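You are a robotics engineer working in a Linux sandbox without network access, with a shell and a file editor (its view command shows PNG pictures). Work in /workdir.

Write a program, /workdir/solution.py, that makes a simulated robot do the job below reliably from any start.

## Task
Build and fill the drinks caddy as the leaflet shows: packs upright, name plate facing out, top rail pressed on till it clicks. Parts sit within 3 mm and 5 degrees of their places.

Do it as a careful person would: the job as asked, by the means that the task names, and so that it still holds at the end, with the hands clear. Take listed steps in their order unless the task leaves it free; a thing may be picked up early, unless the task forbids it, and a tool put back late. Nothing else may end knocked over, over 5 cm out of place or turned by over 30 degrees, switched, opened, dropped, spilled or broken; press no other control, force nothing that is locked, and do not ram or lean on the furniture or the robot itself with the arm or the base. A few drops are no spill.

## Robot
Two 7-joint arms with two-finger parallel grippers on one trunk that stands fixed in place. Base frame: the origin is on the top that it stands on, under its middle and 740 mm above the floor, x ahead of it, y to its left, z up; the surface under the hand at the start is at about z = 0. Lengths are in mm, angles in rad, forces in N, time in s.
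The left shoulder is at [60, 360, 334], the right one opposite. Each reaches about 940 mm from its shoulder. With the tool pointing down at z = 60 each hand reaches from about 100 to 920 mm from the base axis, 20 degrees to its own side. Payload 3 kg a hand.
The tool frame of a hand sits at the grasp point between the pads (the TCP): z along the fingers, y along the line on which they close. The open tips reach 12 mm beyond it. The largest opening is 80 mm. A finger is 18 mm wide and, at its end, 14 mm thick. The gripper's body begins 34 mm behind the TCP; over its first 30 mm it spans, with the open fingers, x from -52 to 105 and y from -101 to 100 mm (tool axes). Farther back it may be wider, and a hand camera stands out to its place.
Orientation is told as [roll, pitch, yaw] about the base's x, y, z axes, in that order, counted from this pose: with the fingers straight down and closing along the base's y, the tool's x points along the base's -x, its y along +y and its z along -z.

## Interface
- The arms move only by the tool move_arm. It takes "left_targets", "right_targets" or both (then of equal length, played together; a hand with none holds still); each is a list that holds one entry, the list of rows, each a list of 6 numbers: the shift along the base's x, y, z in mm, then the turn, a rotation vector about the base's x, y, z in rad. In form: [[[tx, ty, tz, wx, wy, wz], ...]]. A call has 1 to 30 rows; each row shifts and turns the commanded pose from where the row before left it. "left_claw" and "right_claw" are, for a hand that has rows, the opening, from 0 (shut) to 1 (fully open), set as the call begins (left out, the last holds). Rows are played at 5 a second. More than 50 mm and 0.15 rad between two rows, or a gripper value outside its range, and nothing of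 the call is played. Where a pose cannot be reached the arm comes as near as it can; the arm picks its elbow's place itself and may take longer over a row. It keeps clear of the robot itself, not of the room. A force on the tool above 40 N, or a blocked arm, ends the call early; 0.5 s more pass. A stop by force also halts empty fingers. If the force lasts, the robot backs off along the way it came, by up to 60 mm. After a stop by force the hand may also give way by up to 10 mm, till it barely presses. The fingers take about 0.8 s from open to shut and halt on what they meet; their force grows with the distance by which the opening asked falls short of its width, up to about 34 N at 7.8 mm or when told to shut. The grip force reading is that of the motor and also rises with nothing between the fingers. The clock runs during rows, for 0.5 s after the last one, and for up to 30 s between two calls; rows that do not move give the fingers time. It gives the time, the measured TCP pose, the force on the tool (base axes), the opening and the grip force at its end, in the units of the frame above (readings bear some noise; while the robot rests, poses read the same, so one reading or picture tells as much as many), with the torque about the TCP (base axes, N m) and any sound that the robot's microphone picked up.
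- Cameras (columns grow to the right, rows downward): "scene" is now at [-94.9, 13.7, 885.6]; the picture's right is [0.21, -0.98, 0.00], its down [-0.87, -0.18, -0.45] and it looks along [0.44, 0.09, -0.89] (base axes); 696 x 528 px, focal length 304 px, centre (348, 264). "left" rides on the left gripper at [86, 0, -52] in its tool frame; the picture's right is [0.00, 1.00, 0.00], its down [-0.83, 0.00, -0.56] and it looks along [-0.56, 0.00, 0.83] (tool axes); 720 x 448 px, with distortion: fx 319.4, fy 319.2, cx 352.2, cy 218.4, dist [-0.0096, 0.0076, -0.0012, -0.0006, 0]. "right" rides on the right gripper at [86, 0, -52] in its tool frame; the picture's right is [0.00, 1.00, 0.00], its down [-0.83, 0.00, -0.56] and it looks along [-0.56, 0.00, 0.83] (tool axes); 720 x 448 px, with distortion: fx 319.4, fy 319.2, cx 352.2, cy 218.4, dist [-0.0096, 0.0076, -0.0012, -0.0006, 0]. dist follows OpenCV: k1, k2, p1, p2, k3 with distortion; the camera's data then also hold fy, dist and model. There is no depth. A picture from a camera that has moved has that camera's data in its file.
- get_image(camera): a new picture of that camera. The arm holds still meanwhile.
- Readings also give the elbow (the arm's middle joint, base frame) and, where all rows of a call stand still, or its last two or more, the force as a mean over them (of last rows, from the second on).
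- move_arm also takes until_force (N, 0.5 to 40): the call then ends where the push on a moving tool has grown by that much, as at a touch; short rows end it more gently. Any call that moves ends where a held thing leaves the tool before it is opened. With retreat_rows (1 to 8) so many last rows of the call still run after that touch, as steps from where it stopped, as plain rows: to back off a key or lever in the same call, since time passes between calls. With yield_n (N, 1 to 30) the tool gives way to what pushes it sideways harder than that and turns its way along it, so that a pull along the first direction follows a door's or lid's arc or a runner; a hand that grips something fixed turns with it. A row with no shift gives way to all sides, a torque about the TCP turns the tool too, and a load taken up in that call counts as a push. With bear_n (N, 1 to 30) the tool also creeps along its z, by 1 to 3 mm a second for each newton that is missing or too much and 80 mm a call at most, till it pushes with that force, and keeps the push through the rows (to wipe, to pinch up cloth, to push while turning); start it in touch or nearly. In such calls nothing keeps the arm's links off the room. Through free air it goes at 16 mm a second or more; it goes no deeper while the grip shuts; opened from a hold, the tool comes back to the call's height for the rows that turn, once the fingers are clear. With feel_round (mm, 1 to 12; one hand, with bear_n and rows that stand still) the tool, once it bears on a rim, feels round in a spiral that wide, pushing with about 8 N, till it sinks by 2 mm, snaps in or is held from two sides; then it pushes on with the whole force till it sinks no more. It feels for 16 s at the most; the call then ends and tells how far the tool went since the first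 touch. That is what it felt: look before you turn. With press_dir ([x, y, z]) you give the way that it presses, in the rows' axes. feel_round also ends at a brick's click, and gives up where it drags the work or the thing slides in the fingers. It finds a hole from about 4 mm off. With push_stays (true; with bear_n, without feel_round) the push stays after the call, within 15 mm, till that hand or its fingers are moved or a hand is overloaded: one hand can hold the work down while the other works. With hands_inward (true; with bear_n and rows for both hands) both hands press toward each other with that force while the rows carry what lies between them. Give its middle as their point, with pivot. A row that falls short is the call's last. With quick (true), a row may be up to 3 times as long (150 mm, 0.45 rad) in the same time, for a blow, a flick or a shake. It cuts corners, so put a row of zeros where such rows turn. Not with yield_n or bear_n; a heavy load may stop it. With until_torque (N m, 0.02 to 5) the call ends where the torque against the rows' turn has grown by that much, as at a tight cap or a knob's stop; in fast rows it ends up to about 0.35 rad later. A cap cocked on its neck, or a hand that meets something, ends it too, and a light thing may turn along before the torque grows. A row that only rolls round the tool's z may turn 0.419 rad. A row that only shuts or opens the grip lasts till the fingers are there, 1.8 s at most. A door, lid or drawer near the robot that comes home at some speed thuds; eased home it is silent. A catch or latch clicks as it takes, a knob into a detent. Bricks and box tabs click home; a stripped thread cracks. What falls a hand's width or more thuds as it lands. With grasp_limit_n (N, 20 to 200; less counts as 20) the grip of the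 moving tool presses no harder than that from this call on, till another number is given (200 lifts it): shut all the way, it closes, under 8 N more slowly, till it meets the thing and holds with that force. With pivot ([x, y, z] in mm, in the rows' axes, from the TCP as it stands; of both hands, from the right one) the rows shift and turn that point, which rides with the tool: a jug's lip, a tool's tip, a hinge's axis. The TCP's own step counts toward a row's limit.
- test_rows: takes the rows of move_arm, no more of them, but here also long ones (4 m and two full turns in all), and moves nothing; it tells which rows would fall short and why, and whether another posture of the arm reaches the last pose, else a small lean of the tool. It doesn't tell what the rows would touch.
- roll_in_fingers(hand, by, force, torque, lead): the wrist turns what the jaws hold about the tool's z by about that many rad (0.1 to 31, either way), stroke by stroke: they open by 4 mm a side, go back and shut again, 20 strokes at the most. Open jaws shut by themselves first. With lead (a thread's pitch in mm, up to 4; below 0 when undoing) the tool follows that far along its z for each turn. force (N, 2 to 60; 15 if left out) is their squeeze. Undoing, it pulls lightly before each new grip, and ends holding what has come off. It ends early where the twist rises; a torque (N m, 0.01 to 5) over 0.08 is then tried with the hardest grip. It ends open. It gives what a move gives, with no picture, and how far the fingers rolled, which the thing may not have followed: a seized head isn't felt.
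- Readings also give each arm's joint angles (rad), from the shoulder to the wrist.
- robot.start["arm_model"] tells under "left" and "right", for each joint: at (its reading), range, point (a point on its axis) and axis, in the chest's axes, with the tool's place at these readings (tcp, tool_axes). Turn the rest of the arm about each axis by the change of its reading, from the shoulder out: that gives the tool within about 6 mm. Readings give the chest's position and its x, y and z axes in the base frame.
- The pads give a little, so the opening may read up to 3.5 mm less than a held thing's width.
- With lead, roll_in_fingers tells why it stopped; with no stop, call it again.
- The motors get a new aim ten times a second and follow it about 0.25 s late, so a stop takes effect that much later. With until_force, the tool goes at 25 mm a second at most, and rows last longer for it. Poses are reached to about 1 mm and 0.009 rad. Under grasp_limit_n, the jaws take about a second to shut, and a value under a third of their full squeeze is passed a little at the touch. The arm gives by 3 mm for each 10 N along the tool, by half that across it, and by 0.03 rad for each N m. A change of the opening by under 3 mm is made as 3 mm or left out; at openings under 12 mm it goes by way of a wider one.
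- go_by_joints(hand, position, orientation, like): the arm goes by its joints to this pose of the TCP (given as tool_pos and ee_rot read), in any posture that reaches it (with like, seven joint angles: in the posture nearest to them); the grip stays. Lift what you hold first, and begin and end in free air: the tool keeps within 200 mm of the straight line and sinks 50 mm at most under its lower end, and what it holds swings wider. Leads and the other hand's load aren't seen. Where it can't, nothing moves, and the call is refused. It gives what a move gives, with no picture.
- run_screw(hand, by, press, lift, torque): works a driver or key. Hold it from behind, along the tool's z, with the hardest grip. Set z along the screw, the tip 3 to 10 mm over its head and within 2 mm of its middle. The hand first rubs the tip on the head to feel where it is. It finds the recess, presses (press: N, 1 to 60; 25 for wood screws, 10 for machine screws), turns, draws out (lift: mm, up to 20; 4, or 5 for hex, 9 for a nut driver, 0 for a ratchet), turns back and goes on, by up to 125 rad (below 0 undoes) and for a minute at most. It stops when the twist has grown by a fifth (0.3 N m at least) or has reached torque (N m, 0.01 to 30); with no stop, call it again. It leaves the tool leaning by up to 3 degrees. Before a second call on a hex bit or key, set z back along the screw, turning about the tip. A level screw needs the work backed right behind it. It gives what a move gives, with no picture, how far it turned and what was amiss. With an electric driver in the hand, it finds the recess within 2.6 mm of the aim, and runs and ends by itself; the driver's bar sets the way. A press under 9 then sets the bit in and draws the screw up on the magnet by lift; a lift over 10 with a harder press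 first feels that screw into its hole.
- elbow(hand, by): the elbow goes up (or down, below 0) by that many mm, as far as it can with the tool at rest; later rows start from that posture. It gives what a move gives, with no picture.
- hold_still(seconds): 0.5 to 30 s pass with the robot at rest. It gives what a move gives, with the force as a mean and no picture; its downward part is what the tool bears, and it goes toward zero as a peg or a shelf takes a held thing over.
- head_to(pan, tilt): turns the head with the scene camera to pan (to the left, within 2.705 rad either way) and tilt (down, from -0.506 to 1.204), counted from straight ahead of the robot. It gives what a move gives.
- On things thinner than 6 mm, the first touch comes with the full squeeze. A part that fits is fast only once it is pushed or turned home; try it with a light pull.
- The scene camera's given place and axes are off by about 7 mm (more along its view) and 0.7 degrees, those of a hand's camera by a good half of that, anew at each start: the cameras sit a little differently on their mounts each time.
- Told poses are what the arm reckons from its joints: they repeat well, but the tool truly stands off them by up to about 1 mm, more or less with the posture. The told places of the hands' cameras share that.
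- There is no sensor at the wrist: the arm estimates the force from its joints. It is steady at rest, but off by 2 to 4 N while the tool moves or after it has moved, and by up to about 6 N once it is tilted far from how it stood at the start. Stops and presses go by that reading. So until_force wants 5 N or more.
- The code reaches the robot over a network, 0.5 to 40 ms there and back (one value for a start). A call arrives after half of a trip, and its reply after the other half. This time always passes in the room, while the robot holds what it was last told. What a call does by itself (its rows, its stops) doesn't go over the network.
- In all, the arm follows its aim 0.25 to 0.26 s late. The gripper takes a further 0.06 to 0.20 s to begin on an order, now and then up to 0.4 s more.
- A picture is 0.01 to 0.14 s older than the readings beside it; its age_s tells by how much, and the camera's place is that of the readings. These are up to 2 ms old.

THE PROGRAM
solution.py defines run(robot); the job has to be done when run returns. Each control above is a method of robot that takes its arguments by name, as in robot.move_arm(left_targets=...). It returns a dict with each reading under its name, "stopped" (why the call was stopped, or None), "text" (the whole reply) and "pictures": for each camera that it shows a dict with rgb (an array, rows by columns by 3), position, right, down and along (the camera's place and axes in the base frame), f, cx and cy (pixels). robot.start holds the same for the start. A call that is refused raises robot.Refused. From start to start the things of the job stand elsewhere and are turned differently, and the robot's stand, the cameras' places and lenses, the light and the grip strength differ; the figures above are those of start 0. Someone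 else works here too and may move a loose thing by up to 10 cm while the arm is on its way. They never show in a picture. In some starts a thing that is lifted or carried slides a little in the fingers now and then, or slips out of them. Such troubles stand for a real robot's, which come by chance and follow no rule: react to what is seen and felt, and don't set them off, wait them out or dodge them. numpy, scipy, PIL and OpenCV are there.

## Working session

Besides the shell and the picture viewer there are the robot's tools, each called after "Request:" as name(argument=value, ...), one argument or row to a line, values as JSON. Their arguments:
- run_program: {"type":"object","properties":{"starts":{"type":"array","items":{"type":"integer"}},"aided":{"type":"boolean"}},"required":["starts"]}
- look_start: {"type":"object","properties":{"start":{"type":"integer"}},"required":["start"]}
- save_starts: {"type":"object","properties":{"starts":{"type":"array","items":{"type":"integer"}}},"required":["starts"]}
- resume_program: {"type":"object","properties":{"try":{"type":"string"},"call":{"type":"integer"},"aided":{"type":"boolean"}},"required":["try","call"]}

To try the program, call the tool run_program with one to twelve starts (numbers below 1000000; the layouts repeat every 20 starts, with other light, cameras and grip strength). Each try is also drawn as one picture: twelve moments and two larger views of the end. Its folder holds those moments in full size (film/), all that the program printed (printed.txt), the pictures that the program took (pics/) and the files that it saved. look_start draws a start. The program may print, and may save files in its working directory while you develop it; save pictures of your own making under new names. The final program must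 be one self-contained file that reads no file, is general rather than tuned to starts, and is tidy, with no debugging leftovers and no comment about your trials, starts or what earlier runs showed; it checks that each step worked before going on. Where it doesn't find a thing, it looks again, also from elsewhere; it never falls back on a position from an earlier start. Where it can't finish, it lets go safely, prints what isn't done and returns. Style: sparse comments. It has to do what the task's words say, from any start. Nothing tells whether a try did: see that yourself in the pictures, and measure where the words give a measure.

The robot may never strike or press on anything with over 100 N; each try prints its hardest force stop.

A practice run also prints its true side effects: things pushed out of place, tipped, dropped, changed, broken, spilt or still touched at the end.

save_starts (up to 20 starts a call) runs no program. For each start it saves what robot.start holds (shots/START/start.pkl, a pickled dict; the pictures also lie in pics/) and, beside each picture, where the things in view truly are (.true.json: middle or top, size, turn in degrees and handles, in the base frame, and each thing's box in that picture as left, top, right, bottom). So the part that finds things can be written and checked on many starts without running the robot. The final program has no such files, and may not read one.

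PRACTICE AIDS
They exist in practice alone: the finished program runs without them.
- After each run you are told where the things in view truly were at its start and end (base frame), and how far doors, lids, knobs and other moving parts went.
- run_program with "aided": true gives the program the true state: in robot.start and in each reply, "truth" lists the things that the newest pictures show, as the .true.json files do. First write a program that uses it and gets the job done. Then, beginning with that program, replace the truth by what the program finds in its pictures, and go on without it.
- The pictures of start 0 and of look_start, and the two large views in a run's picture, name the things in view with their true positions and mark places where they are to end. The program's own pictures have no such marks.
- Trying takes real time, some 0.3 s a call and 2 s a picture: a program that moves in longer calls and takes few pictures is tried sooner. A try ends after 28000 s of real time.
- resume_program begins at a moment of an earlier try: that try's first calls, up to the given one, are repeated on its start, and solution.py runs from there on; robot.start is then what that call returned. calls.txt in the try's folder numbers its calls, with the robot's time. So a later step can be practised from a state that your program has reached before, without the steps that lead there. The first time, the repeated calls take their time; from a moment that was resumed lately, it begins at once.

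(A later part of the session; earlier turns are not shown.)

```bash
cd /workdir; cat src/e_arm.py src/f_cell.py
```

```text
# ---------------------------------------------------------------- arms

DOWN = np.diag([-1.0, 1.0, -1.0])
STILL = [0.0] * 6


def pointing(yaw, tilt=0.0):
    """Tool axes; a tilt above 0 leans the wrist away from the camera's side."""
    return rot(EZ * yaw) @ rot(EY * tilt) @ DOWN


class Arm:
    def __init__(self, robot, side):
        self.robot, self.side = robot, side
        start, model = robot.start, robot.start["arm_model"][side]
        chest = pose(start["chest position"], np.array(start["chest axes"]).T)
        self.zero, self.limits = np.array(model["at"]), np.array(model["range"])
        self.points, self.axes = apply(chest, model["point"]), np.array(model["axis"]) @ chest[:3, :3].T
        self.axes /= norm(self.axes)[:, None]
        self.zero_tool = chest @ pose(model["tcp"], np.array(model["tool_axes"]).T)
        self.shoulder = self.points[0]
        self.limits[3, 1] += 0.15  # The robot folds closer than the upright elbow allows by leaning it.
        self.clicks, self.pads = 0, np.eye(4)
        self.read(start)
        self.aim, self.opening = self.T, self.width
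        self.mount = inv(self.T) @ camera_pose(start["pictures"][side])
        self.mount_error, self.doubt = np.eye(4), 6.0
        self.held = self.grasp = self.span = None

    def read(self, reply):
        side = self.side
        axes = Rotation.from_euler("xyz", reply[side + "_ee_rot"]).as_matrix() @ DOWN
        self.T = pose(reply[side + "_tool_pos"], axes) @ self.pads
        self.q, self.width = np.array(reply[side + "_joint angles"]), reply[side + "_width"]
        self.force, self.stopped, self.text = np.array(reply[side + "_force"]), reply["stopped"], reply["text"]
        self.clicks += "click" in self.text

    def recentre(self, offset):
        """Moves the tool frame to where the pads truly are."""
        step = pose(offset)
        self.pads, self.T, self.aim, self.mount = self.pads @ step, self.T @ step, self.aim @ step, inv(step) @ self.mount

    def forward(self, q):
        """Tool poses, and each joint's point and axis, for rows of joint angles."""
        R, t = np.tile(np.eye(3), (len(q), 1, 1)), np.zeros((len(q), 3))
        points, axes = np.empty((2, len(q), 7, 3))
        for i in range(7):
            points[:, i], axes[:, i] = R @ self.points[i] + t, R @ self.axes[i]
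            R = R @ Rotation.from_rotvec(np.outer(q[:, i] - self.zero[i], self.axes[i])).as_matrix()
            t = points[:, i] - R @ self.points[i]
        T = np.tile(np.eye(4), (len(q), 1, 1))
        T[:, :3, :3], T[:, :3, 3] = R, t
        return T @ self.zero_tool, points, axes

    def postures(self, targets):
        """Joint angles with the elbow straight up for each tool pose, and how awkward each is (over 10: out of reach)."""
        targets = np.reshape(targets, (-1, 4, 4))
        wrist = targets[:, :3, 3] - 210 * targets[:, :3, 2] - self.shoulder
        q = np.tile([0.0, 0.35, 0.0, 2.0, 0.0, 0.8, 0.0], (len(targets), 1))
        q[:, 0] = np.arctan2(wrist[:, 1], wrist[:, 0]) * self.axes[0, 2]
        turn = self.forward(q)[0][:, :3, :3].transpose(0, 2, 1) @ targets[:, :3, :3]
        q[:, 6] = np.arctan2(turn[:, 1, 0] - turn[:, 0, 1], turn[:, 0, 0] + turn[:, 1, 1])
        q[:, 6] *= np.sign(self.axes[6] @ self.zero_tool[:3, 2])
        for _ in range(25):
            T, points, axes = self.forward(q)
            error = np.c_[(targets[:, :3, 3] - T[:, :3, 3]) / 300,
                          rotvec(targets[:, :3, :3] @ T[:, :3, :3].transpose(0, 2, 1))]
            J = np.concatenate([np.cross(axes, T[:, None, :3, 3] - points) / 300, axes], 2)
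            J[:, 2] = 0
            step = (J @ np.linalg.solve(J.transpose(0, 2, 1) @ J + 1e-3 * np.eye(6), error[..., None]))[..., 0]
            q += step / np.maximum(1, np.abs(step).max(1, keepdims=True) / 0.35)
            if np.abs(step).max() < 1e-5:
                break
        middle = self.limits.mean(1)
        q = middle + wrap(q - middle)
        wrists = np.stack([wrist + self.shoulder, points[:, 4]], 1)
        apart = norm(wrists[..., :2] - self.shoulder[:2] * (1, -1)).min(1)
        slack = np.c_[q - self.limits[:, 0], self.limits[:, 1] - q, (q[:, 3] - 0.55) / 2, (apart - 285) / 200,
                      norm(np.cross(axes[:, 4], axes[:, 6])) - 0.05]
        cost = (np.maximum(1 - slack / 0.35, 0) ** 2).sum(1) * 3 + 0.2 * q[:, 4] ** 2
        return q, np.where((slack.min(1) < 0.05) | (norm(error) > 2e-3), 100, cost)

    def rows(self, rows, opening=None, **options):
        """Plays rows of shifts and turns; tells whether something stopped them."""
        if opening is not None:
            self.opening = min(opening, 80)
            options[self.side + "_claw"] = float(self.opening / 80)
        for first in range(0, len(rows), 30):
            path = list(itertools.accumulate(np.array(rows[first:first + 30]), nudged, initial=self.aim))
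            told = np.array(path) @ inv(self.pads)
            steps = [gap(a, b).round(6).tolist() for a, b in zip(told, told[1:])]
            self.read(self.robot.move_arm(**{self.side + "_targets": [steps]}, **options))
            self.aim = path[-1]
            if self.stopped or "out of reach" in self.text:
                self.aim, self.stopped = self.T, self.stopped or "out of reach"
            elif norm(gap(path[0], self.aim)[:3]) > 60 and norm(self.force) < 8:
                # A stop leaves the commanded pose in doubt; long free moves show where it is.
                self.aim = nudged(self.aim, 0.4 * gap(self.aim, self.T))
            if self.held and self.width < self.span - min(4, 0.7 * self.span):
                thing, self.held = self.held, None
                thing.T, thing.lost = self.T @ inv(self.grasp), True
                raise Trouble("it slipped out of the fingers")
            if self.stopped:
                return True
        return False

    def follow(self, poses, opening=None, rest=0, **options):
        rows = [gap(a, b) for a, b in zip([self.aim, *poses], poses)]
        return self.rows(rows + [STILL] * rest, opening, **options)

    def shift(self, by, step=45.0, opening=None, rest=0, **options):
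        return self.follow(line(self.aim, shifted(self.aim, by), step), opening, rest, **options)

    def bulk(self, poses):
        """The solids of the hand, as it is and as it is told to open, and of its load at these tool poses."""
        load = [solids(self.held.shape.boxes, np.array(poses) @ inv(self.grasp))] if self.held else []
        return [hand(poses, self.width), hand(poses, self.opening), *load]

    def arrived(self, T):
        error = gap(self.T, T)
        return norm(error[:3]) < 5 and norm(error[3:]) < 0.04

    def sweep(self, q, poses):
        """Rows' poses from one pose to another, along the path that turning the joints evenly gives."""
        def reached(shares):
            return self.forward(q[0] + np.outer(shares, q[1] - q[0]))[0]

        shares = np.linspace(0, 1, 41)
        dense = reached(shares)
        steps = np.maximum(norm(np.diff(dense[:, :3, 3], axis=0)) / 44,
                           norm(rotvec(dense[1:, :3, :3] @ dense[:-1, :3, :3].transpose(0, 2, 1))) / 0.135)
        length = np.r_[0, np.cumsum(steps)]
        shares = np.r_[np.interp(np.linspace(0, length[-1], int(length[-1]) + 2)[1:-1], length, shares), 1]
        before, after = gap(dense[0], poses[0]), gap(dense[-1], poses[1])
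        path = [nudged(T, before + s * (after - before)) for T, s in zip(reached(shares), shares)]
        return [T for a, b in zip([poses[0], *path], path) for T in line(a, b, 49, 0.148)]

    def viewpoint(self, at, distance, yaw, tilt):
        """The tool pose that aims the camera at a point."""
        R = pointing(yaw, tilt)
        return pose(np.asarray(at, float) - R @ (distance * self.mount[:3, 2] + self.mount[:3, 3]), R)

    def look(self):
        return View(self.robot.get_image(camera=self.side)["pictures"][self.side], self)


# ---------------------------------------------------------------- moving about the table

HOVER = 40.0
MEETING_PLACES = ((560, -190, 200), (480, -90, 230), (400, 0, 270))


class Cell:
    """The two arms, what is known to stand round them, and safe ways between poses."""

    def __init__(self, robot):
        self.robot = robot
        self.arms = {side: Arm(robot, side) for side in ("left", "right")}
        self.things, self.parked = [], set()
        unknown = Shape([box((100, 600), (-520, 660), (0, 105))])
        envelope = Shape([box((-330, 330), (-2, 2), (0, 300))])
        self.outlines = [Thing("parts", unknown, np.eye(4)), Thing("leaflet", envelope, leaning(LEAFLET_X, 180))]

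    def other(self, arm):
        return self.arms["left" if arm.side == "right" else "right"]

    def obstacles(self, skip=(), floor=True):
        held = [arm.held for arm in self.arms.values()]
        rows = [solids(thing.shape.boxes, thing.T) for thing in self.things + self.outlines
                if thing not in skip and thing not in held and not thing.lost]
        return np.vstack([solids(ROOM if floor else ROOM[1:], np.eye(4))] + rows)

    def clearance(self, arm, poses, alone=False):
        """The gap that the hand and its load leave at each of these tool poses."""
        other, obstacles = self.other(arm), self.obstacles()
        if not alone and other.side not in self.parked:
            obstacles = np.vstack([obstacles, *other.bulk([other.T])])
        return np.min([separations(part, obstacles, 55).reshape(len(poses), -1).min(1) for part in arm.bulk(poses)], 0)

    def waypoints(self, arm, ends):
        """The two ends, then poses above them and high between them, with their joint angles."""
        raised = [shifted(T, EZ * by) for T in ends for by in (30, 70, 120, 170) if T[2, 3] + by < 330]
        q, cost = arm.postures(ends + raised)
        q[0] = q[0] if cost[0] < 10 else arm.q
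        if cost[1] > 10:
            raise Trouble("the place is out of the %s hand's reach" % arm.side)
        upright = arm.postures([pose(arm.shoulder * (1, 1, 0) + (reach, 0, z), DOWN)
                                for reach in (380, 480, 600) for z in (210, 300)])[0]
        high = np.array([[turn, *bent[1:6], roll] for bent in upright for roll in q[:2, 6]
                         for turn in np.linspace(q[0, 0], q[1, 0], 4)])
        kept = [k for k in range(len(q)) if k < 2 or cost[k] < 10]
        return np.array([*np.array(ends + raised)[kept], *arm.forward(high)[0]]), np.vstack([q[kept], high])

    def route(self, arm, target):
        """The shortest way to the target that keeps clear of everything, by more the farther it is from its ends."""
        poses, q = self.waypoints(arm, [arm.aim, target])
        room = self.clearance(arm, poses)

        def clear(path, margin):
            away = np.maximum(norm(np.array(path)[:, None, :2, 3] - poses[:2, :2, 3]) - 5, 0)
            return self.clearance(arm, path) >= np.minimum((room[:2] - 2 + margin / 100 * away).min(1), margin)

        for margin in (50, 22, 8) if arm.held else (22, 8):
            length = norm(poses[:, None, :3, 3] - poses[:, :3, 3]) / 60 + np.abs(q[:, None] - q).max(2) / 0.2 + 2
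            length[:, ~clear(poses, margin)] = 0
            legs = {}
            while True:
                previous = dijkstra(length, indices=0, return_predecessors=True)[1]
                if previous[1] < 0:
                    break
                way = [1]
                while way[0]:
                    way.insert(0, previous[way[0]])
                for a, b in zip(way, way[1:]):
                    if (a, b) not in legs:
                        path = legs[a, b] = arm.sweep(q[[a, b]], poses[[a, b]])
                        dense = [T for A, B in zip([poses[a], *path], path) for T in line(A, B, 20, 0.08)]
                        length[a, b] *= clear(dense, margin).all()
                if all(length[a, b] for a, b in zip(way, way[1:])):
                    return [T for a, b in zip(way, way[1:]) for T in [*legs[a, b], poses[b]]]
        raise Trouble("the %s hand has no clear way" % arm.side)

    def travel(self, arm, target, opening=None):
        other = self.other(arm)
        if other.side not in self.parked and not other.held:
            self.park(other)
        self.parked.discard(arm.side)
        self.go(arm, target, opening, 1)

    def go(self, arm, target, opening=None, rest=0):
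        arm.opening = arm.opening if opening is None else opening
        arm.follow(self.route(arm, target), opening, rest)
        if not arm.arrived(target):
            raise Trouble("the %s hand fell short" % arm.side)

    def park(self, arm):
        outward = np.sign(arm.shoulder[1])
        self.go(arm, pose(arm.shoulder * (1, 1, 0) + (300, 290 * outward, 290), pointing(0.3 * outward)))
        self.parked.add(arm.side)

    def view(self, arm, T):
        self.travel(arm, T, None if arm.held else 80)
        return arm.look()

    def usable(self, arm, poses, margin=25.0, awkward=3.0):
        """Those of the poses that the arm reaches with room to spare, the easiest first."""
        cost, room = arm.postures(poses)[1], self.clearance(arm, poses, not self.other(arm).held)
        return [poses[k] for k in np.argsort(cost) if cost[k] < awkward and room[k] > margin]

    def meeting(self, first, relative, penalties):
        """A pose in free air for one hand from which the other reaches one of the relative poses, and which one."""
        second, inward = self.other(first), -np.sign(first.shoulder[1])
        options = [(pose(at, rot(EX * inward * lean) @ rot(-EY * out) @ pointing(roll * PI / 6)), 0.5 * k)
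                   for k, at in enumerate(MEETING_PLACES) for lean in (0.1, 0.45, 0.8, 1.15, 1.45)
                   for out in (-0.2, 0.25, 0.7) for roll in range(12)]
        poses, cost = (np.array(column) for column in zip(*options))
        cost += first.postures(poses)[1] + 100 * (self.clearance(first, poses, True) < 25)
        theirs = poses[:, None] @ np.array(relative)
        i, j = np.nonzero((cost < 5)[:, None] & (theirs[..., 2, 2] < 0.15) & (inward * theirs[..., 1, 2] < 0.05))
        total = cost[i] + np.array(penalties)[j] + 2 * np.maximum(theirs[i, j, 2, 2] + 0.4, 0)
        i, j, total = (column[np.argsort(total)[:1500]] for column in (i, j, total))
        if len(i):
            total += np.maximum(*(second.postures(theirs[i, j] @ pose(-EZ * back))[1] for back in (0, HOVER)))
        for k in np.argsort(total)[:50]:
            if total[k] < 30 and self.clearance(second, theirs[i[k], j[k]][None], True)[0] > 25:
                return poses[i[k]], j[k]
        raise Trouble("the hands cannot meet")

    def varied(self, arm, poses, count):
        """A few usable poses that differ most in their axes, in an order that is quick to visit."""
        poses = self.usable(arm, poses)
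        chosen = poses[:1]
        while len(chosen) < min(count, len(poses)):
            chosen.append(max(poses, key=lambda T: min(norm(gap(T, other)[3:]) for other in chosen)))
        rolls = arm.postures(chosen)[0][:, 6] if chosen else []
        chosen = [chosen[k] for k in np.argsort(rolls)]
        return chosen[::-1] if chosen and arm.q[6] > np.mean(rolls) else chosen


def leaning(x, y):
    return flat(x, y, 5, -PI / 2) @ pose(R=rot(-EX * LEAFLET_LEAN))
```

```bash
cd /workdir; cat src/g_scene.py
```

```text
# ---------------------------------------------------------------- knowing where things are

# For each hand: where its camera looks (point, distance, yaw, tilt), and what it seeks in which part of the table.
LOOKS = {"left": (((400, 520, 0), 370, 0, 0.6), ((340, 480, 30), 290, 1.0, 0.45), ((380, 200, 0), 400, -0.6, 0.6),
                  ((300, 140, 0), 370, -1.0, 0.45)),
         "right": (((450, -400, 0), 400, 0, 0.6), ((420, -330, 20), 320, 1.6, 0.1), ((380, -170, 20), 320, 3.0, 0.1),
                   ((450, -120, 0), 400, 0, 0.6), ((400, -130, 20), 300, 0, 0.1), ((400, -100, 20), 320, -1.2, 0.1),
                   ((330, 60, 0), 400, 0.6, 0.6))}
KIT = {"left": (("long side", SIDE, 2), ("middle wall", MIDDLE, 1), ("top rail", RAIL, 1)),
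       "right": (("divider", DIVIDER, 5), ("pack", PACK, 8), ("name plate", PLATE, 1))}
ZONES = {"left": ((150, 520), (250, 660)), "right": ((180, 620), (-520, 150)), "base": ((150, 420), (-30, 330))}
SEEN = 0.5


class Scene(Cell):
    def __init__(self, robot):
        super().__init__(robot)
        self.base, self.leaflet = Thing("base", BASE, None), Thing("leaflet", LEAFLET, None)
        self.overviews = {}

    def screens(self, *apart):
        held = {arm.held: (Shape(arm.held.shape.boxes + GROW * 2), arm.T @ inv(arm.grasp))
                for arm in self.arms.values() if arm.held}
        return [held.get(thing, (thing.shape, thing.T)) for thing in self.things if thing not in apart and not thing.lost]

    def looks_of(self, thing):
        """The shape to know a thing by: the base counts with what has been built on it."""
        parts = [(part.shape, part.home) for part in self.things if part.home is not None and part.shape is not PACK]
        return built_shape(parts) if thing is self.base else thing.shape

    def loose(self, shape=None):
        return [thing for thing in self.things if thing.home is None and thing not in (self.base, self.leaflet)
                and shape in (None, thing.shape)]

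    def move_base(self, T):
        self.base.T = T
        for thing in self.things:
            if thing.home is not None:
                thing.T = T @ thing.home

    def look_round(self, arm, at, count, distance=240):
        poses = [arm.viewpoint(at, distance, yaw, tilt) for yaw in np.arange(12) * PI / 6 for tilt in (0.7, 0.35, 0)]
        return [self.view(arm, T) for T in self.varied(arm, poses, count)]

    def glance(self, arm, thing):
        """A picture of a thing from aside, at the least turn of the hand."""
        yaw = np.arctan2(-arm.T[1, 0], -arm.T[0, 0])
        for turn in (0.7, 1.4, 2.2, 0):
            poses = [arm.viewpoint(thing.middle, 230, yaw + way * turn, tilt) for way in (-1, 1) for tilt in (0, 0.35)]
            for T in self.usable(arm, poses, 20, 2)[:1]:
                return [self.view(arm, T)]
        return [arm.look()]

    def survey(self):
        for arm in self.arms.values():
            known = list(self.things)
            for swing in (0, 0.35, -0.35):
                self.things = list(known)
                try:
                    self.take_stock(arm, swing)
                    break
                except Trouble as trouble:
                    print("Looking again:", trouble)
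            else:
                raise Trouble("not all parts were found")
        self.outlines = self.trays()

    def take_stock(self, arm, swing):
        poses = [arm.viewpoint(at, distance, yaw + swing, tilt) for at, distance, yaw, tilt in LOOKS[arm.side]]
        views = [self.view(arm, T) for T in poses if self.usable(arm, [T], 10, 10)]
        self.find_base(arm, views)
        self.overviews[arm.side] = views
        if len(self.overviews) == 2:
            self.find_leaflet(sum(self.overviews.values(), []))
        for name, shape, count in KIT[arm.side]:
            if shape is PACK:
                self.things += self.find_packs(views, ZONES[arm.side], list(TINTS))
                continue
            found = search(views, shape, ZONES[arm.side], count + 1, (TRAY_TOP,), RESTS[:1], self.screens())
            if len(found) < count or found[count - 1][0] < 0.6:
                raise Trouble("a %s is missing" % name)
            self.things += [Thing(name, shape, T) for _, T in found[:count]]

    def find_base(self, arm, views):
        """Finds the base, and from it how this hand's camera sits."""
        def merit(T):
            return sum(sorted(support([view], BASE, snap([view], BASE, T, (16, 16, 12, 0, 0, 0.04))) for view in views)[-2:])

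        base = self.base
        base.T = max(candidates(views, BASE, 0, ZONES["base"], 6, step=2.5) + [base.T] * (base in self.things), key=merit)
        close = self.look_round(arm, base.middle, 5)
        calibrate(arm, views + close, base)
        base.T = max((base.T, base.T @ ABOUT_FACE), key=lambda T: support(close, SLOT, T))
        if len(close) < 3 or support(close, BASE, base.T) < 0.6:
            raise Trouble("the base is not clear to see")
        arm.recentre(pad_offset(views + close, arm.width))
        arm.doubt = 0
        if base not in self.things:
            self.things.append(base)

    def find_leaflet(self, views):
        found = [fit(views, LEAFLET, snap(views, LEAFLET, leaning(LEAFLET_X, y), (14, 25, 3, 0, 0, 0.05)),
                     (8, 8, 2, 0.005, 0.01, 0.03)) for y in range(10, 330, 40)]
        self.leaflet.T = max(found, key=lambda T: support(views, LEAFLET, T))
        if support(views, LEAFLET, self.leaflet.T) < SEEN:
            raise Trouble("the leaflet is not clear to see")
        self.things.append(self.leaflet)

    def find_packs(self, views, region, flavours, floors=(0, TRAY_TOP)):
        screens = self.screens()
        found = search(views, PACK, region, len(flavours) + 4, floors, RESTS, screens)
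        found = [(score, T) for score, T in found if score > SEEN]
        others = [screens + [(PACK, U) for score, U in found if U is not T and score > 0.6] for _, T in found]
        tints = [tint_of(views, T, hiding) for (_, T), hiding in zip(found, others)]
        cost = np.array([[(norm(tint - TINTS[flavour]) / 0.3) ** 2 + (0.8 - score) * 4
                          for tint, (score, _) in zip(tints, found)] for flavour in flavours])
        rows, columns = linear_sum_assignment(cost)
        if len(rows) < len(flavours) or cost[rows, columns].max() > 1.3:
            raise Trouble("a pack is missing")
        packs = []
        for flavour, k in zip(flavours, columns):
            T = found[k][1] if found[k][1][2, 2] > -0.7 else found[k][1] @ HEAD_DOWN
            wrong_way = uprightness(views, T, others[k]) < (-0.5 if T[2, 2] > 0.7 else 0)
            packs.append(Thing(flavour, PACK, T @ HEAD_DOWN if wrong_way else T))
        return packs

    def spot(self, views, thing, reach=5.0):
        """Corrects the pose of a resting thing from new pictures; tells whether they show it there."""
        shape, screens, prior = self.looks_of(thing), self.screens(thing), levelled(thing.shape, thing.T)
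        turn = 1.6 / np.max(shape.hi - shape.lo)
        T = snap(views, shape, prior, (reach, reach, 1.2, 0, 0, reach * turn), screens)
        T = fit(views, shape, T, (reach / 2, reach / 2, 1, 0.003, 0.003, reach * turn), screens, prior=prior)
        if support(views, shape, T, screens, 1) < SEEN:
            return False
        if thing is self.base:
            self.move_base(flat(*T[:3, 3], yaw_of(T)))
        else:
            thing.T = T
        return True

    def find_lost(self):
        for thing in self.things:
            if thing.lost:
                self.find_again(thing)

    def find_again(self, thing):
        """Seeks a thing that is no longer where it was, near there first."""
        thing.lost, at = True, thing.middle * (1, 1, 0)
        busy = [arm for arm in self.arms.values() if arm.held]
        arm = busy[0] if busy else self.arms["left" if at[1] > 220 else "right"]
        for distance, reach in ((300, 150), (400, 300)):
            views = self.look_round(arm, at, 4, distance)
            region = [around(at[0], reach), around(at[1], reach)]
            try:
                self.seek(views, thing, region)
                thing.lost = False
                return
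            except Trouble as trouble:
                print("Looking again:", trouble)
        raise Trouble("the %s is not to be found" % thing.name)

    def seek(self, views, thing, region):
        if thing.shape is PACK:
            thing.T = self.find_packs(views, region, [thing.name], (0, TRAY_TOP, BASE_TOP))[0].T
            return
        if thing is self.base:
            scored = []
            for T in candidates(views, BASE, 0, region, 4, step=2):
                for turned in (T, T @ ABOUT_FACE):
                    self.move_base(turned)
                    if self.spot(views, thing, 8):
                        scored.append((sum(support(views, shape, thing.T, self.screens()) for shape in (BASE, SLOT)), thing.T))
            if not scored:
                raise Trouble("the base is missing")
            self.move_base(max(scored, key=lambda item: item[0])[1])
            return
        found = search(views, thing.shape, region, 3, (0, TRAY_TOP, BASE_TOP), RESTS[:2], self.screens())
        if not found or found[0][0] < 0.6:
            raise Trouble("the %s is missing" % thing.name)
        thing.T = found[0][1]

    def face_plate(self, plate):
        """Turns the name plate's axes so that its printed face is the one toward -y."""
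        arm, marks = self.arms["left" if plate.middle[1] > 220 else "right"], {}
        for side in sorted((-1, 1), key=lambda side: side * plate.T[0, 1]):
            out = side * plate.T[:3, 1]
            yaw = np.arctan2(-out[1], -out[0])
            poses = [arm.viewpoint(plate.middle, distance, yaw + swing, tilt)
                     for distance in (220, 270) for swing in (0, -0.4, 0.4) for tilt in (0, 0.12)]
            for T in self.usable(arm, poses, 15)[:2]:
                views = [self.view(arm, T)]
                if not self.spot(views, plate):
                    plate.lost = True
                    raise Trouble("it is no longer there")
                mark = lettering(views, plate.T, side, self.screens(plate))
                if mark is not None:
                    marks[side] = mark
                    break
            if marks.get(side, 0) > 0.03:
                break
        if not marks:
            raise Trouble("neither of its faces can be seen")
        side = max(marks, key=marks.get)
        if (side if len(marks) == 2 or marks[side] > 0.018 else -side) > 0:
            plate.T = plate.T @ ABOUT_FACE

    def trays(self):
        """The two trays, placed by the parts that stand in their racks."""
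        trays = []
        for racked, ahead in ((self.loose(MIDDLE), -35), (self.loose(DIVIDER) + self.loose(PLATE), 60)):
            yaw = np.median([yaw_of(thing.T) % PI for thing in racked]) - PI / 2
            local = np.median([thing.T[:3, 3] @ rot(EZ * yaw) for thing in racked], 0)
            trays.append(Thing("tray", TRAY, flat(0, 0, 0, yaw) @ flat(local[0] + ahead, local[1], 0)))
        return trays

    def bare_spots(self):
        """Points of the table beside the right tray, within easy reach, that have nothing round them."""
        tray = self.outlines[1].T
        spots = [apply(tray, (x, y, 0)) for x in range(30, 340, 50) for y in range(-410, 20, 55)]
        easy = np.max([arm.postures([pose(spot + 78 * EZ, DOWN) for spot in spots])[1] for arm in self.arms.values()], 0) < 1.5
        room, obstacles = box((-40, 40), (-40, 40), (3, 90))[None], self.obstacles(floor=False)
        return [spot for spot, ok in zip(spots, easy) if ok and separation(solids(room, pose(spot)), obstacles) > 5]
```

```bash
cd /workdir; cat src/h_handling.py
```

```text
# ---------------------------------------------------------------- choosing grips

# Where along a standing part the pads may go, how far below its top, and where along a lying one.
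GRIPS = {PLATE: ((0, -20, 20), (7,), (0, -25, 25)), SIDE: ((0, -28, 28, -84, 84), (8, 5), (-28, 28, -84, 84)),
         MIDDLE: ((0, -28, 28, -56, 56), (10,), (-28, 28)), DIVIDER: ((-ROW_Y, ROW_Y), (4.5,), (-ROW_Y, ROW_Y)),
         RAIL: ((0, -25, 25), (7.5,), (0, -40, 40)), PACK: ((0,), (10, 5), (0, -14, 14, -28, 28))}
BODY_HEIGHTS = {MIDDLE: (0, WALL_TOP - GROOVE_FLOOR), RAIL: RAIL.boxes[0, :, 2]}
TILTS = (0, -0.2, 0.2, -0.38, 0.38, -0.6, 0.6, -0.8, 0.8)
OPEN_BY, LET_GO_BY, TIP = 12.0, 3.0, 12.6
# How far above its place a part is when the pictures for aiming are taken.
AIMING_HEIGHTS = {PLATE: (110, 17), SIDE: (130, 17), MIDDLE: (130, 17), DIVIDER: (70,), PACK: (92,), RAIL: (55,)}

Grip = namedtuple("Grip", "cost arm grasp width goal", defaults=[None])


def upward(T):
    """The axis of a resting thing that points most nearly up, in its own axes."""
    k = np.abs(T[2, :3]).argmax()
    return np.eye(3)[k] * np.sign(T[2, k])


def grips_from(arm, shape, up):
    """The ways to take a part from its side `up`."""
    lo, hi = shape.lo.copy(), shape.hi.copy()
    lo[2], hi[2] = BODY_HEIGHTS.get(shape, (lo[2], hi[2]))
    size, top = hi - lo, (lo + hi) / 2 + up * (hi - lo) / 2
    offsets, depths, lying = GRIPS[shape]
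    if not up[2]:
        deepest = size @ np.abs(up) - TIP
        offsets, depths = lying, [depth for depth in (11, 6, 2) if depth < deepest] or [deepest]
    found = []
    for across in np.eye(3)[(up == 0) & (size < 60)]:
        along = np.cross(across, up)
        for x, depth, yaw, tilt in itertools.product(offsets, depths, (0, PI), TILTS):
            if abs(x) + 8 < size @ np.abs(along) / 2:
                grasp = pose(top, np.c_[along, across, up]) @ pose((x, 0, -depth), pointing(yaw, tilt))
                cost = abs(x) / 25 + 0.1 * (depths[0] - depth) + abs(across[0] * up[2]) + across[2] * abs(up[0]) * 3
                found.append(Grip(cost, arm, grasp, size @ across))
    return found


def effort(arm, poses, lift):
    """How awkward it is to hold each tool pose, and to rise from it."""
    raised = poses + np.outer((0, 0, lift, 0), (0, 0, 0, 1))
    return np.maximum(arm.postures(poses)[1], arm.postures(raised)[1]) + 2 * np.arccos(-poses[:, 2, 2].clip(-1, 1)) ** 2


def cheapest(grips, limit=30):
    return sorted((grip for grip in grips if grip.cost < limit), key=lambda grip: grip.cost)


def beside(grip, others):
    """Those of the other grips for which the hand that has this grip leaves room."""
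    if not others:
        return []
    poses = np.array([[other.grasp, other.grasp @ pose(-EZ * HOVER)] for other in others])
    theirs = np.vstack([hand(pair, other.width + OPEN_BY) for pair, other in zip(poses, others)])
    own = hand([grip.grasp, grip.grasp @ pose(-EZ * HOVER)], grip.width + OPEN_BY)
    room = separations(theirs, own, 25).reshape(len(others), -1).min(1)
    return [other._replace(cost=other.cost + (25 - free) / 10) for other, free in zip(others, room) if free > 8]


class Planner(Scene):
    def picks(self, thing, arm):
        """The grips with which an arm reaches a resting thing."""
        grips, obstacles = grips_from(arm, thing.shape, upward(thing.T)), self.obstacles([thing, *self.loose(PACK)])
        poses = thing.T @ np.array([grip.grasp for grip in grips])
        free = np.array([separation(hand(shifted(T, 2 * EZ), grip.width + OPEN_BY), obstacles, 8) for T, grip in zip(poses, grips)])
        cost = effort(arm, poses, 60) + (8 - free) / 5 + 100 * (free < 2) + (arm.side in self.parked)
        for missed in thing.missed:
            cost += [2 * (norm(gap(missed.grasp, grip.grasp)[:3]) < 8) + 2 * (missed.arm is arm)
                     + 4 * (missed.arm is arm and np.allclose(missed.grasp, grip.grasp)) for grip in grips]
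        return cheapest([grip._replace(cost=grip.cost + more) for grip, more in zip(grips, cost)], 50)

    def deliveries(self, thing, grips, goals):
        """One arm's grips, each with every goal that it reaches."""
        pairs = [grip._replace(goal=goal) for grip in grips for goal in goals if (goal @ grip.grasp)[2, 2] < -0.3][:3000]
        if not pairs:
            return []
        cost = effort(pairs[0].arm, np.array([grip.goal @ grip.grasp for grip in pairs]), AIMING_HEIGHTS[thing.shape][0])
        return cheapest([grip._replace(cost=grip.cost + more) for grip, more in zip(pairs, cost)], 60)

    def least_blocked(self, thing, grips, taking, fixed=()):
        """The grips that have only loose packs in their way, and the fewest of those; each with these packs."""
        loose = [pack for pack in self.loose(PACK) if pack is not thing and not pack.lost and pack not in fixed]
        packs, obstacles = [solids(PACK.boxes, pack.T) for pack in loose], self.obstacles([thing, *loose])
        found = []
        for grip in grips[:500]:
            swept = []
            if taking:
                swept.append(hand([shifted(thing.T @ grip.grasp, EZ * z) for z in (2, HOVER)], grip.width + OPEN_BY))
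            if grip.goal is not None:
                swept.append(hand([shifted(grip.goal @ grip.grasp, EZ * z) for z in (0, HOVER)], grip.width + LET_GO_BY))
            if separation(np.vstack(swept), obstacles, 4) < 0.5:
                continue
            if grip.goal is not None:
                swept.append(solids(thing.shape.boxes, shifted(grip.goal, EZ * 20)))
            found.append((grip, [pack for pack, solid in zip(loose, packs) if separation(np.vstack(swept), solid, 4) < 3.5]))
            if sum(not blocking for _, blocking in found) == 30:
                break
        fewest = min((len(blocking) for _, blocking in found), default=0)
        return [(grip, blocking) for grip, blocking in found if len(blocking) == fewest]

    def last_grips(self, thing, arm, goals, fixed=()):
        """The grips that an arm could be given in the air to take the thing to one of the goals."""
        grips = self.deliveries(thing, grips_from(arm, thing.shape, EZ), goals)
        grips = {grip.grasp.tobytes(): grip for grip in grips[::-1]}.values()
        return self.least_blocked(thing, cheapest(grips), False, fixed)

    def choose(self, thing, goals, fixed=()):
        """The grip to take a thing with, and the packs that have to make way; without a goal if it has to change hands."""
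        picks = {arm: self.picks(thing, arm) for arm in self.arms.values()}
        direct = cheapest([grip for grips in picks.values() for grip in self.deliveries(thing, grips, goals)], 60)
        options = self.least_blocked(thing, direct, True, fixed)[:1]
        if not options or options[0][1] or options[0][0].cost > 6:
            for arm, grips in picks.items():
                last = self.last_grips(thing, self.other(arm), goals, fixed)
                for grip, blocking in self.least_blocked(thing, grips, True, fixed) if last else ():
                    onward = cheapest(beside(grip, [other for other, _ in last]))
                    if onward:
                        options.append((grip._replace(cost=grip.cost + onward[0].cost + 4), blocking + last[0][1]))
        return min(options, key=lambda option: option[0].cost + 6 * len(option[1]), default=(None, None))


# ---------------------------------------------------------------- taking, passing and setting down

class Handler(Planner):
    def fetch(self, thing, goals, waiting=()):
        """Takes the thing so that it can go to one of goals(), after setting aside the packs in the way; gives the arm."""
        for _ in range(12):
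            self.find_lost()
            grip, blocking = self.choose(thing, goals(), waiting)
            if grip is None:
                return None
            if blocking:
                self.set_aside(blocking[0], (*waiting, thing))
            elif self.take(thing, grip):
                return grip.arm
        raise Trouble("it could not be taken")

    def take(self, thing, grip):
        arm, before = grip.arm, thing.T
        thing.missed.append(grip)
        self.travel(arm, shifted(thing.T @ grip.grasp, EZ * HOVER), grip.width + OPEN_BY)
        thing.lost = not self.spot([arm.look()], thing)
        if thing.lost or norm(gap(before, thing.T)[:2]) > 4:
            thing.missed.pop()
            return False
        if not self.close_on(thing, grip, EZ):
            return False
        thing.missed = []
        if arm.follow(line(arm.aim, shifted(arm.aim, EZ * 12), 4) + [shifted(arm.aim, EZ * HOVER)]):
            raise Trouble("it is stuck")
        return True

    def close_on(self, thing, grip, away):
        """Comes in from the direction `away` and grips; tells whether that worked."""
        arm, target = grip.arm, thing.T @ grip.grasp
        for start, end in ((22, 12), (12, 0)):
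            lag = gap(arm.T, arm.aim) * (end == 0)
            way = [nudged(shifted(target, away * d), lag) for d in (start, end)]
            if arm.follow(way[:end > 0] + line(*way, 4), until_force=10):
                arm.shift(away * 0.8)
                break
        if norm(gap(arm.T, target)[:3]) < 3.5:
            arm.rows([STILL], 0)
            if max(grip.width - 4.5, 0.5) < arm.width < grip.width + 2:
                miss = gap(np.eye(4), inv(target) @ arm.T) * (1, 0, 1, 0, 1, 0)
                arm.held, arm.grasp = thing, grip.grasp @ nudged(np.eye(4), miss)
                arm.span, arm.opening = arm.width, grip.width
                return True
            arm.rows([STILL], grip.width + OPEN_BY)
        self.withdraw(arm, away)
        return False

    def withdraw(self, arm, away=EZ):
        arm.shift(away * HOVER, 20, rest=2)

    def let_go(self, arm, by, away=EZ):
        thing, arm.held = arm.held, None
        thing.T = arm.T @ inv(arm.grasp)
        arm.rows([STILL], arm.opening + by)
        self.withdraw(arm, away)

    def feel_grasp(self, arm, view):
        """Measures in a picture how the load sits between the fingers; tells how well that is borne out."""
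        shape, axes = arm.held.shape, view.tool[:3, :3]
        start = view.tool @ inv(arm.grasp)
        T = fit([view], shape, snap([view], shape, start, (1.8, 2, 0.6, 0, 0, 0), axes=axes),
                (1.5, 1.5, 0.7, 0.003, 0.008, 0.01), prior=start, axes=axes)
        arm.grasp = inv(T) @ view.tool
        return support([view], shape, T, swell=2)

    def inspect(self, arm):
        """Shows the load to the other hand's camera from the side, to find how it has slid."""
        other, shape = self.other(arm), arm.held.shape
        cameras = [pose((0, 0, 25), rot(EX * side * (PI / 2 + lean)) @ rot(EY * swing) @ rot(EZ * roll * PI / 2)) @ pose(-EZ * 250)
                   for side in (-1, 1) for lean in (0, 0.3) for swing in (-0.35, 0, 0.35) for roll in range(4)]
        relative = np.array(cameras) @ inv(other.mount)
        here, k = self.meeting(arm, relative, np.zeros(len(relative)))
        self.travel(arm, here)
        view = self.view(other, here @ relative[k])
        screens, axes = [(Shape(np.vstack([HAND, finger_boxes(arm.width)])), arm.T)], arm.T[:3, :3]
        random = np.random.default_rng(0)
        slides = random.normal(size=(60000, 6)) * (9, 1, 10, 0, 0.8, 0) * random.random((60000, 1)) ** 0.5
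        poses = hunt([view], shape, arm.T @ twisted(np.eye(4), slides) @ inv(arm.grasp), (3, 0.5, 3, 0, 0.05, 0), 8, axes)
        poses = [fit([view], shape, T, (3, 1.5, 3, 0.006, 0.05, 0.006), screens, axes=axes) for T in poses]
        T = max(poses, key=lambda T: support([view], shape, T, screens, 1))
        if support([view], shape, T, screens, 1) < SEEN:
            raise Trouble("it is not clear to see between the fingers")
        change = gap(inv(arm.grasp), inv(arm.T) @ T) * (1, 0, 1, 0, 1, 0)
        arm.grasp = inv(nudged(inv(arm.grasp), change))
        self.feel_grasp(arm, arm.look())
        self.park(other)

    def hand_over(self, giver, goals):
        """Passes the load to the other hand: to a grip that suits the goals, or to one from which it can come back."""
        thing, taker = giver.held, self.other(giver)
        own = Grip(0, giver, giver.grasp, giver.opening)
        grips = beside(own, [grip for grip, blocking in self.last_grips(thing, taker, goals) if not blocking])
        if not grips:
            back = [grip for grip, blocking in self.last_grips(thing, giver, goals) if not blocking]
            sides = [grip for up in (EZ, -EZ, EX, -EX) for grip in grips_from(taker, thing.shape, up)]
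            grips = list(itertools.islice((grip for grip in cheapest(beside(own, sides)) if beside(grip, back)), 40))
        if not grips:
            raise Trouble("there is no room for the other hand")
        here, k = self.meeting(giver, [inv(giver.grasp) @ grip.grasp for grip in grips], [grip.cost for grip in grips])
        self.travel(giver, here)
        if self.feel_grasp(giver, giver.look()) < SEEN:
            return self.inspect(giver)
        thing.T = giver.T @ inv(giver.grasp)
        self.travel(taker, thing.T @ grips[k].grasp @ pose(-EZ * HOVER), grips[k].width + OPEN_BY)
        views, screens = [taker.look()], [(Shape(np.vstack([HAND, finger_boxes(giver.width)])), giver.T)]
        found = snap(views, thing.shape, thing.T, (4, 4, 3, 0, 0, 0), screens, taker.T[:3, :3])
        thing.T = fit(views, thing.shape, found, (2.5, 2.5, 1.5, 0.012, 0.012, 0.012), screens, prior=thing.T, axes=taker.T[:3, :3])
        if support(views, thing.shape, thing.T, screens, 2) < SEEN or not self.close_on(thing, grips[k], -taker.T[:3, 2]):
            return self.inspect(giver)
        self.let_go(giver, OPEN_BY, -giver.T[:3, 2])
        self.park(giver)

    def ready(self, thing, goals, height=0):
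        """The grip and goal with which the held thing can come down to this height, after changing hands if need be."""
        for _ in range(6):
            arm = next(arm for arm in self.arms.values() if arm.held is thing)
            grips = self.deliveries(thing, [Grip(0, arm, arm.grasp, arm.opening)], [shifted(goal, EZ * height) for goal in goals])
            for grip, _ in self.least_blocked(thing, grips, False)[:1]:
                return grip._replace(goal=shifted(grip.goal, -EZ * height))
            self.hand_over(arm, goals)
        raise Trouble("it cannot be held as it has to be")

    def spots_for(self, up):
        """Poses for a pack on the bare table, with its side `up` on top."""
        R = Rotation.align_vectors([EZ], [up])[0].as_matrix()
        rest = pose(-R @ (0, 0, 41) + EZ * (np.abs(up) @ (PACK.hi - PACK.lo) / 2), R)
        return [flat(*spot, yaw) @ rest for spot in self.bare_spots() for yaw in np.arange(8) * PI / 4]

    def set_aside(self, pack, waiting=()):
        """Stands a pack on a bare spot, or else lays it there as it lies."""
        for up in (lambda: EZ, lambda: upward(pack.T)):
            if self.fetch(pack, lambda: self.spots_for(up()), waiting):
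                return self.set_down(self.ready(pack, self.spots_for(up())))
        raise Trouble("the %s pack cannot be gripped" % pack.name)

    def set_down(self, grip):
        arm, thing, goal = grip.arm, grip.arm.held, grip.goal
        self.travel(arm, shifted(goal, EZ * 25) @ arm.grasp)
        if self.feel_grasp(arm, arm.look()) < SEEN:
            self.inspect(arm)
            return self.set_down(self.ready(thing, self.spots_for(upward(goal))))
        above, below = (shifted(goal, EZ * z) @ arm.grasp for z in (5, -4))
        arm.follow(line(arm.aim, above, 5, 0.05) + line(above, below, 1.5), until_force=7)
        self.let_go(arm, 20)
        thing.T = pose(thing.T[:3, 3] * (1, 1, 0) + goal[2, 3] * EZ, goal[:3, :3])
        thing.lost = not self.spot([arm.look()], thing, 7)
```

```bash
cd /workdir; cat src/i_job.py
```

```text
# ---------------------------------------------------------------- the job

# The heights at which a part that goes straight down changes between creeping and moving freely.
STRAIGHT_IN = {DIVIDER: (50, 43, 26, 19, 4, -3), PACK: (51, 43, 4, -3), RAIL: (40, 33, 18, 10)}
# The height under which a part has passed all that it can catch on.
LOOSE_AT = {PLATE: 4.5, SIDE: 4.5, MIDDLE: 4.5, DIVIDER: 19.5, PACK: 20, RAIL: 3}
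GROOVE_DEPTH = BASE_TOP - GROOVE_FLOOR


def either_way(x, y, z, yaw=0.0):
    return [flat(x, y, z, yaw), flat(x, y, z, yaw + PI)]


class Job(Handler):
    def steps(self):
        """The leaflet's steps, each a list of jobs in free order: a name, a shape and the poses on the base that will do."""
        def row(flavours, y):
            return [(name, PACK, either_way(x, y, BASE_TOP)) for name, x in zip(flavours, CELL_X)]

        return [[("name plate", PLATE, [flat(0, PLATE_Y, GROOVE_FLOOR)])],
                [("long side", SIDE, either_way(0, y, GROOVE_FLOOR)) for y in (-SIDE_Y, SIDE_Y)],
                [("middle wall", MIDDLE, either_way(0, 0, GROOVE_FLOOR))],
                [("divider", DIVIDER, either_way(x, 0, BASE_TOP, PI / 2)) for x in NOTCH_X],
                row(BACK_ROW, ROW_Y + 0.5), row(FRONT_ROW, -ROW_Y - 0.5),
                [("top rail", RAIL, either_way(0, 0, WALL_TOP))]]

    def goals(self, homes):
        return [self.base.T @ home for home in homes]

    def easiest(self, tasks):
        """The task, and the part for it, that has the least in its way."""
        options = []
        for task in sorted(tasks, key=lambda task: norm(self.goals(task[2])[0][:3, 3] - self.arms["left"].shoulder)):
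            for thing in self.loose(task[1]):
                if thing.name == task[0]:
                    grip, blocking = self.choose(thing, self.goals(task[2]))
                    options.append((grip.cost / 10 + len(blocking) if grip else 99, task, thing))
                    if options[-1][0] < 0.35:
                        return task, thing
        return min(options, key=lambda option: option[0])[1:]

    def work(self):
        self.todo = self.steps()
        self.survey()
        while self.todo:
            task, thing = self.easiest(self.todo[0])
            self.install(thing, task[2])
            self.todo[0] = [other for other in self.todo[0] if other is not task]
            self.todo = [step for step in self.todo if step]

    def holder(self, thing):
        return next((arm for arm in self.arms.values() if arm.held is thing), None)

    def install(self, thing, homes):
        doubtful = False
        for _ in range(8):
            try:
                for arm in self.arms.values():
                    if arm.held not in (None, thing):
                        self.set_down(self.ready(arm.held, self.spots_for(EZ)))
                if not self.holder(thing):
                    self.get(thing, homes)
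                elif doubtful:
                    self.inspect(self.holder(thing))
                grip = self.ready(thing, self.goals(homes), LOOSE_AT[thing.shape])
                home = min(homes, key=lambda home: norm(gap(self.base.T @ home, grip.goal)[3:]))
                return self.insert(grip.arm, home, doubtful)
            except Trouble as trouble:
                print("%s: %s" % (thing.name, trouble))
                doubtful = bool(self.holder(thing))
        raise Trouble("the %s would not go in" % thing.name)

    def get(self, thing, homes):
        if thing.shape is PLATE:
            self.find_lost()
            self.face_plate(thing)
        for _ in range(3):
            if self.fetch(thing, lambda: self.goals(homes)):
                return
            if thing.shape is not PACK:
                break
            self.set_aside(thing)
        raise Trouble("no grip suits it")

    def aim(self, arm, home, inspected):
        """Hovers over the place and measures base and load in the same picture."""
        heights = AIMING_HEIGHTS[arm.held.shape]
        for height in heights:
            target = shifted(self.base.T @ home, EZ * height) @ arm.grasp
            if height == heights[0]:
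                self.travel(arm, target)
            elif arm.follow(line(arm.aim, target, 5, 0.03), rest=2, until_force=10):
                self.withdraw(arm)
                raise Trouble("something is in its way")
            view = arm.look()
            clear = self.feel_grasp(arm, view)
            if height != heights[0]:
                self.spot([view], self.base, 1.2)
            elif clear < (0.4 if inspected else 0.6):
                raise Trouble("it may have slid in the fingers")
            elif not self.spot([view], self.base):
                self.find_again(self.base)
                raise Trouble("the base has been moved")

    def align(self, arm, target, point, tolerance):
        """Brings a point of the load to where the target would put it. The joints stick, so each try comes from one side."""
        outward = (target[:3, 3] - arm.shoulder) * (1, 1, 0)
        run_up = np.r_[2.5 * np.cross(EZ, outward) / norm(outward) + 7 * EZ, 0, 0, 0.02]
        step = gap(arm.aim, target)
        for _ in range(5):
            arm.rows([step + run_up, STILL, -run_up * (1, 1, 0.4, 1, 1, 1), -run_up * (0, 0, 0.6, 0, 0, 0), STILL])
            turn = gap(arm.T, target)[5]
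            error = apply(target, point) - apply(arm.T, point)
            if norm(error[:2]) < tolerance and abs(turn) < tolerance / 70:
                break
            step = np.r_[error - np.cross(EZ * turn, arm.T[:3, :3] @ point), 0, 0, turn]

    def creep(self, arm, poses, force):
        """Goes on from where the tool is as the poses go on from the first, slowly where they lie close."""
        way = poses[:1] + [T for a, b in zip(poses, poses[1:]) for T in line(a, b, 5 if norm(gap(a, b)[:3]) > 14 else 1.8, 0.02)]
        return arm.rows([gap(a, b) for a, b in zip(way, way[1:])], until_force=force)

    def approach(self, arm, target, point, tolerance):
        above = shifted(target, EZ * 7)
        if arm.aim[2, 3] > above[2, 3] and arm.follow(line(arm.aim, above, 5, 0.03), until_force=10):
            self.withdraw(arm)
            raise Trouble("something is in its way")
        self.align(arm, target, apply(inv(arm.grasp), point), tolerance)

    def height(self, arm, goal, point=(0, 0, 0)):
        return apply(inv(goal) @ arm.T @ inv(arm.grasp), point)[2]

    def tip_in(self, arm, goal):
        """Sets one end of a wall into its groove, pushes it to the groove's end and lowers the rest."""
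        length = 2 * arm.held.shape.hi[0]
        lead = np.sign(arm.grasp[0, 3] + 30 * arm.grasp[0, 0])
        corner = EX * lead * length / 2

        def tipped(ahead, aside, z, rise):
            return goal @ pose(corner + (lead * ahead, aside, z), rot(EY * lead * rise / length)) @ pose(-corner) @ arm.grasp

        for aside in (0, 0.8, -0.8, 1.6, -1.6):
            self.approach(arm, tipped(-3, aside, GROOVE_DEPTH + 4, 11), corner, 0.35)
            self.creep(arm, [tipped(-3, aside, z, 11) for z in (GROOVE_DEPTH + 4, 4, -4)], 7)
            if self.height(arm, goal, corner) < GROOVE_DEPTH / 2:
                break
        else:
            return
        self.creep(arm, [tipped(ahead, 0, z, rise) for ahead, z, rise in
                         ((-3, 0, 11), (-2, 2.5, 11), (1.5, 2.5, 9), (2.2, 2.5, 6), (2.9, 2.5, 3), (3.2, 2, 0), (3.2, -4, 0))], 14)

    def lowest(self, arm, goal):
        """How far down the load can come before the hand meets something."""
        obstacles = self.obstacles()
        return next(z for z in np.r_[-3:60:0.5]
                    if z > 59 or separation(hand(shifted(goal, EZ * max(z, 0)) @ arm.grasp, arm.opening), obstacles, 1) > 0.3)

    def feel_in(self, arm, force):
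        """Bears on the rim and feels round for the opening."""
        arm.rows([STILL], bear_n=force, feel_round=3, press_dir=[0, 0, -1])
        arm.aim = arm.T

    def slide_in(self, arm, goal):
        shape, lowest = arm.held.shape, self.lowest(arm, goal)
        heights = np.maximum(STRAIGHT_IN[shape], lowest)
        way = [shifted(goal, EZ * z) @ arm.grasp for z in heights]
        self.approach(arm, way[0], np.zeros(3), 0.8 if shape is PACK else 0.4)
        for _ in range(3):
            stopped, now = self.creep(arm, way, 12), self.height(arm, goal)
            if not stopped or now < max(heights[-1], 0) + 2.5:
                return
            self.feel_in(arm, 10)
            high = self.height(arm, goal)
            if high > now - 1.5 or high < max(heights[-1], 0) + 1.5:
                return
            way = [shifted(goal, EZ * z) @ arm.grasp for z in (high, *heights[heights < high])]

    def insert(self, arm, home, inspected):
        thing, shape = arm.held, arm.held.shape
        self.aim(arm, home, inspected)
        goal = self.base.T @ home
        if shape in STRAIGHT_IN:
            self.slide_in(arm, goal)
        else:
            self.tip_in(arm, goal)
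        if shape is RAIL:
            self.press(arm, goal)
        high = self.height(arm, goal)
        if high > LOOSE_AT[shape] + 1:
            arm.shift(EZ * (min(AIMING_HEIGHTS[shape][0], 70) - high), 10)
            raise Trouble("it stopped %.0f mm above its place" % high)
        self.let_go(arm, LET_GO_BY if shape is PACK else 6)
        self.check(arm, thing, home)

    def press(self, arm, goal):
        arm.shift(-EZ * (self.height(arm, goal) + 10), 1.2, until_force=35)

    def check(self, arm, thing, home):
        thing.T = self.base.T @ home
        views = [arm.look()] if thing.shape is PACK else self.glance(arm, thing)
        self.spot(views, self.base, 3)
        screens, goal = self.screens(thing), self.base.T @ home
        seated = fit(views, thing.shape, goal, (1.5, 1.5, 1, 0.02, 0.01, 0.02), screens, (3, 2, 1.3, 1))
        other = fit(views, thing.shape, snap(views, thing.shape, goal, (3, 3, 8, 0, 0, 0), screens), ANYHOW, screens)
        score, doubt = (support(views, thing.shape, T, screens, 2) for T in (seated, other))
        if score < max(SEEN - 0.1, doubt - 0.15):
            thing.T, thing.lost = other, doubt < SEEN
            raise Trouble("it does not sit in its place")
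        thing.home, thing.T = home, goal

    def finish(self):
        for arm in self.arms.values():
            try:
                if arm.side not in self.parked:
                    self.park(arm)
            except Trouble as trouble:
                print(trouble)


def run(robot):
    job = Job(robot)
    try:
        job.work()
    except Trouble as trouble:
        print("Not finished:", trouble)
    job.finish()
```

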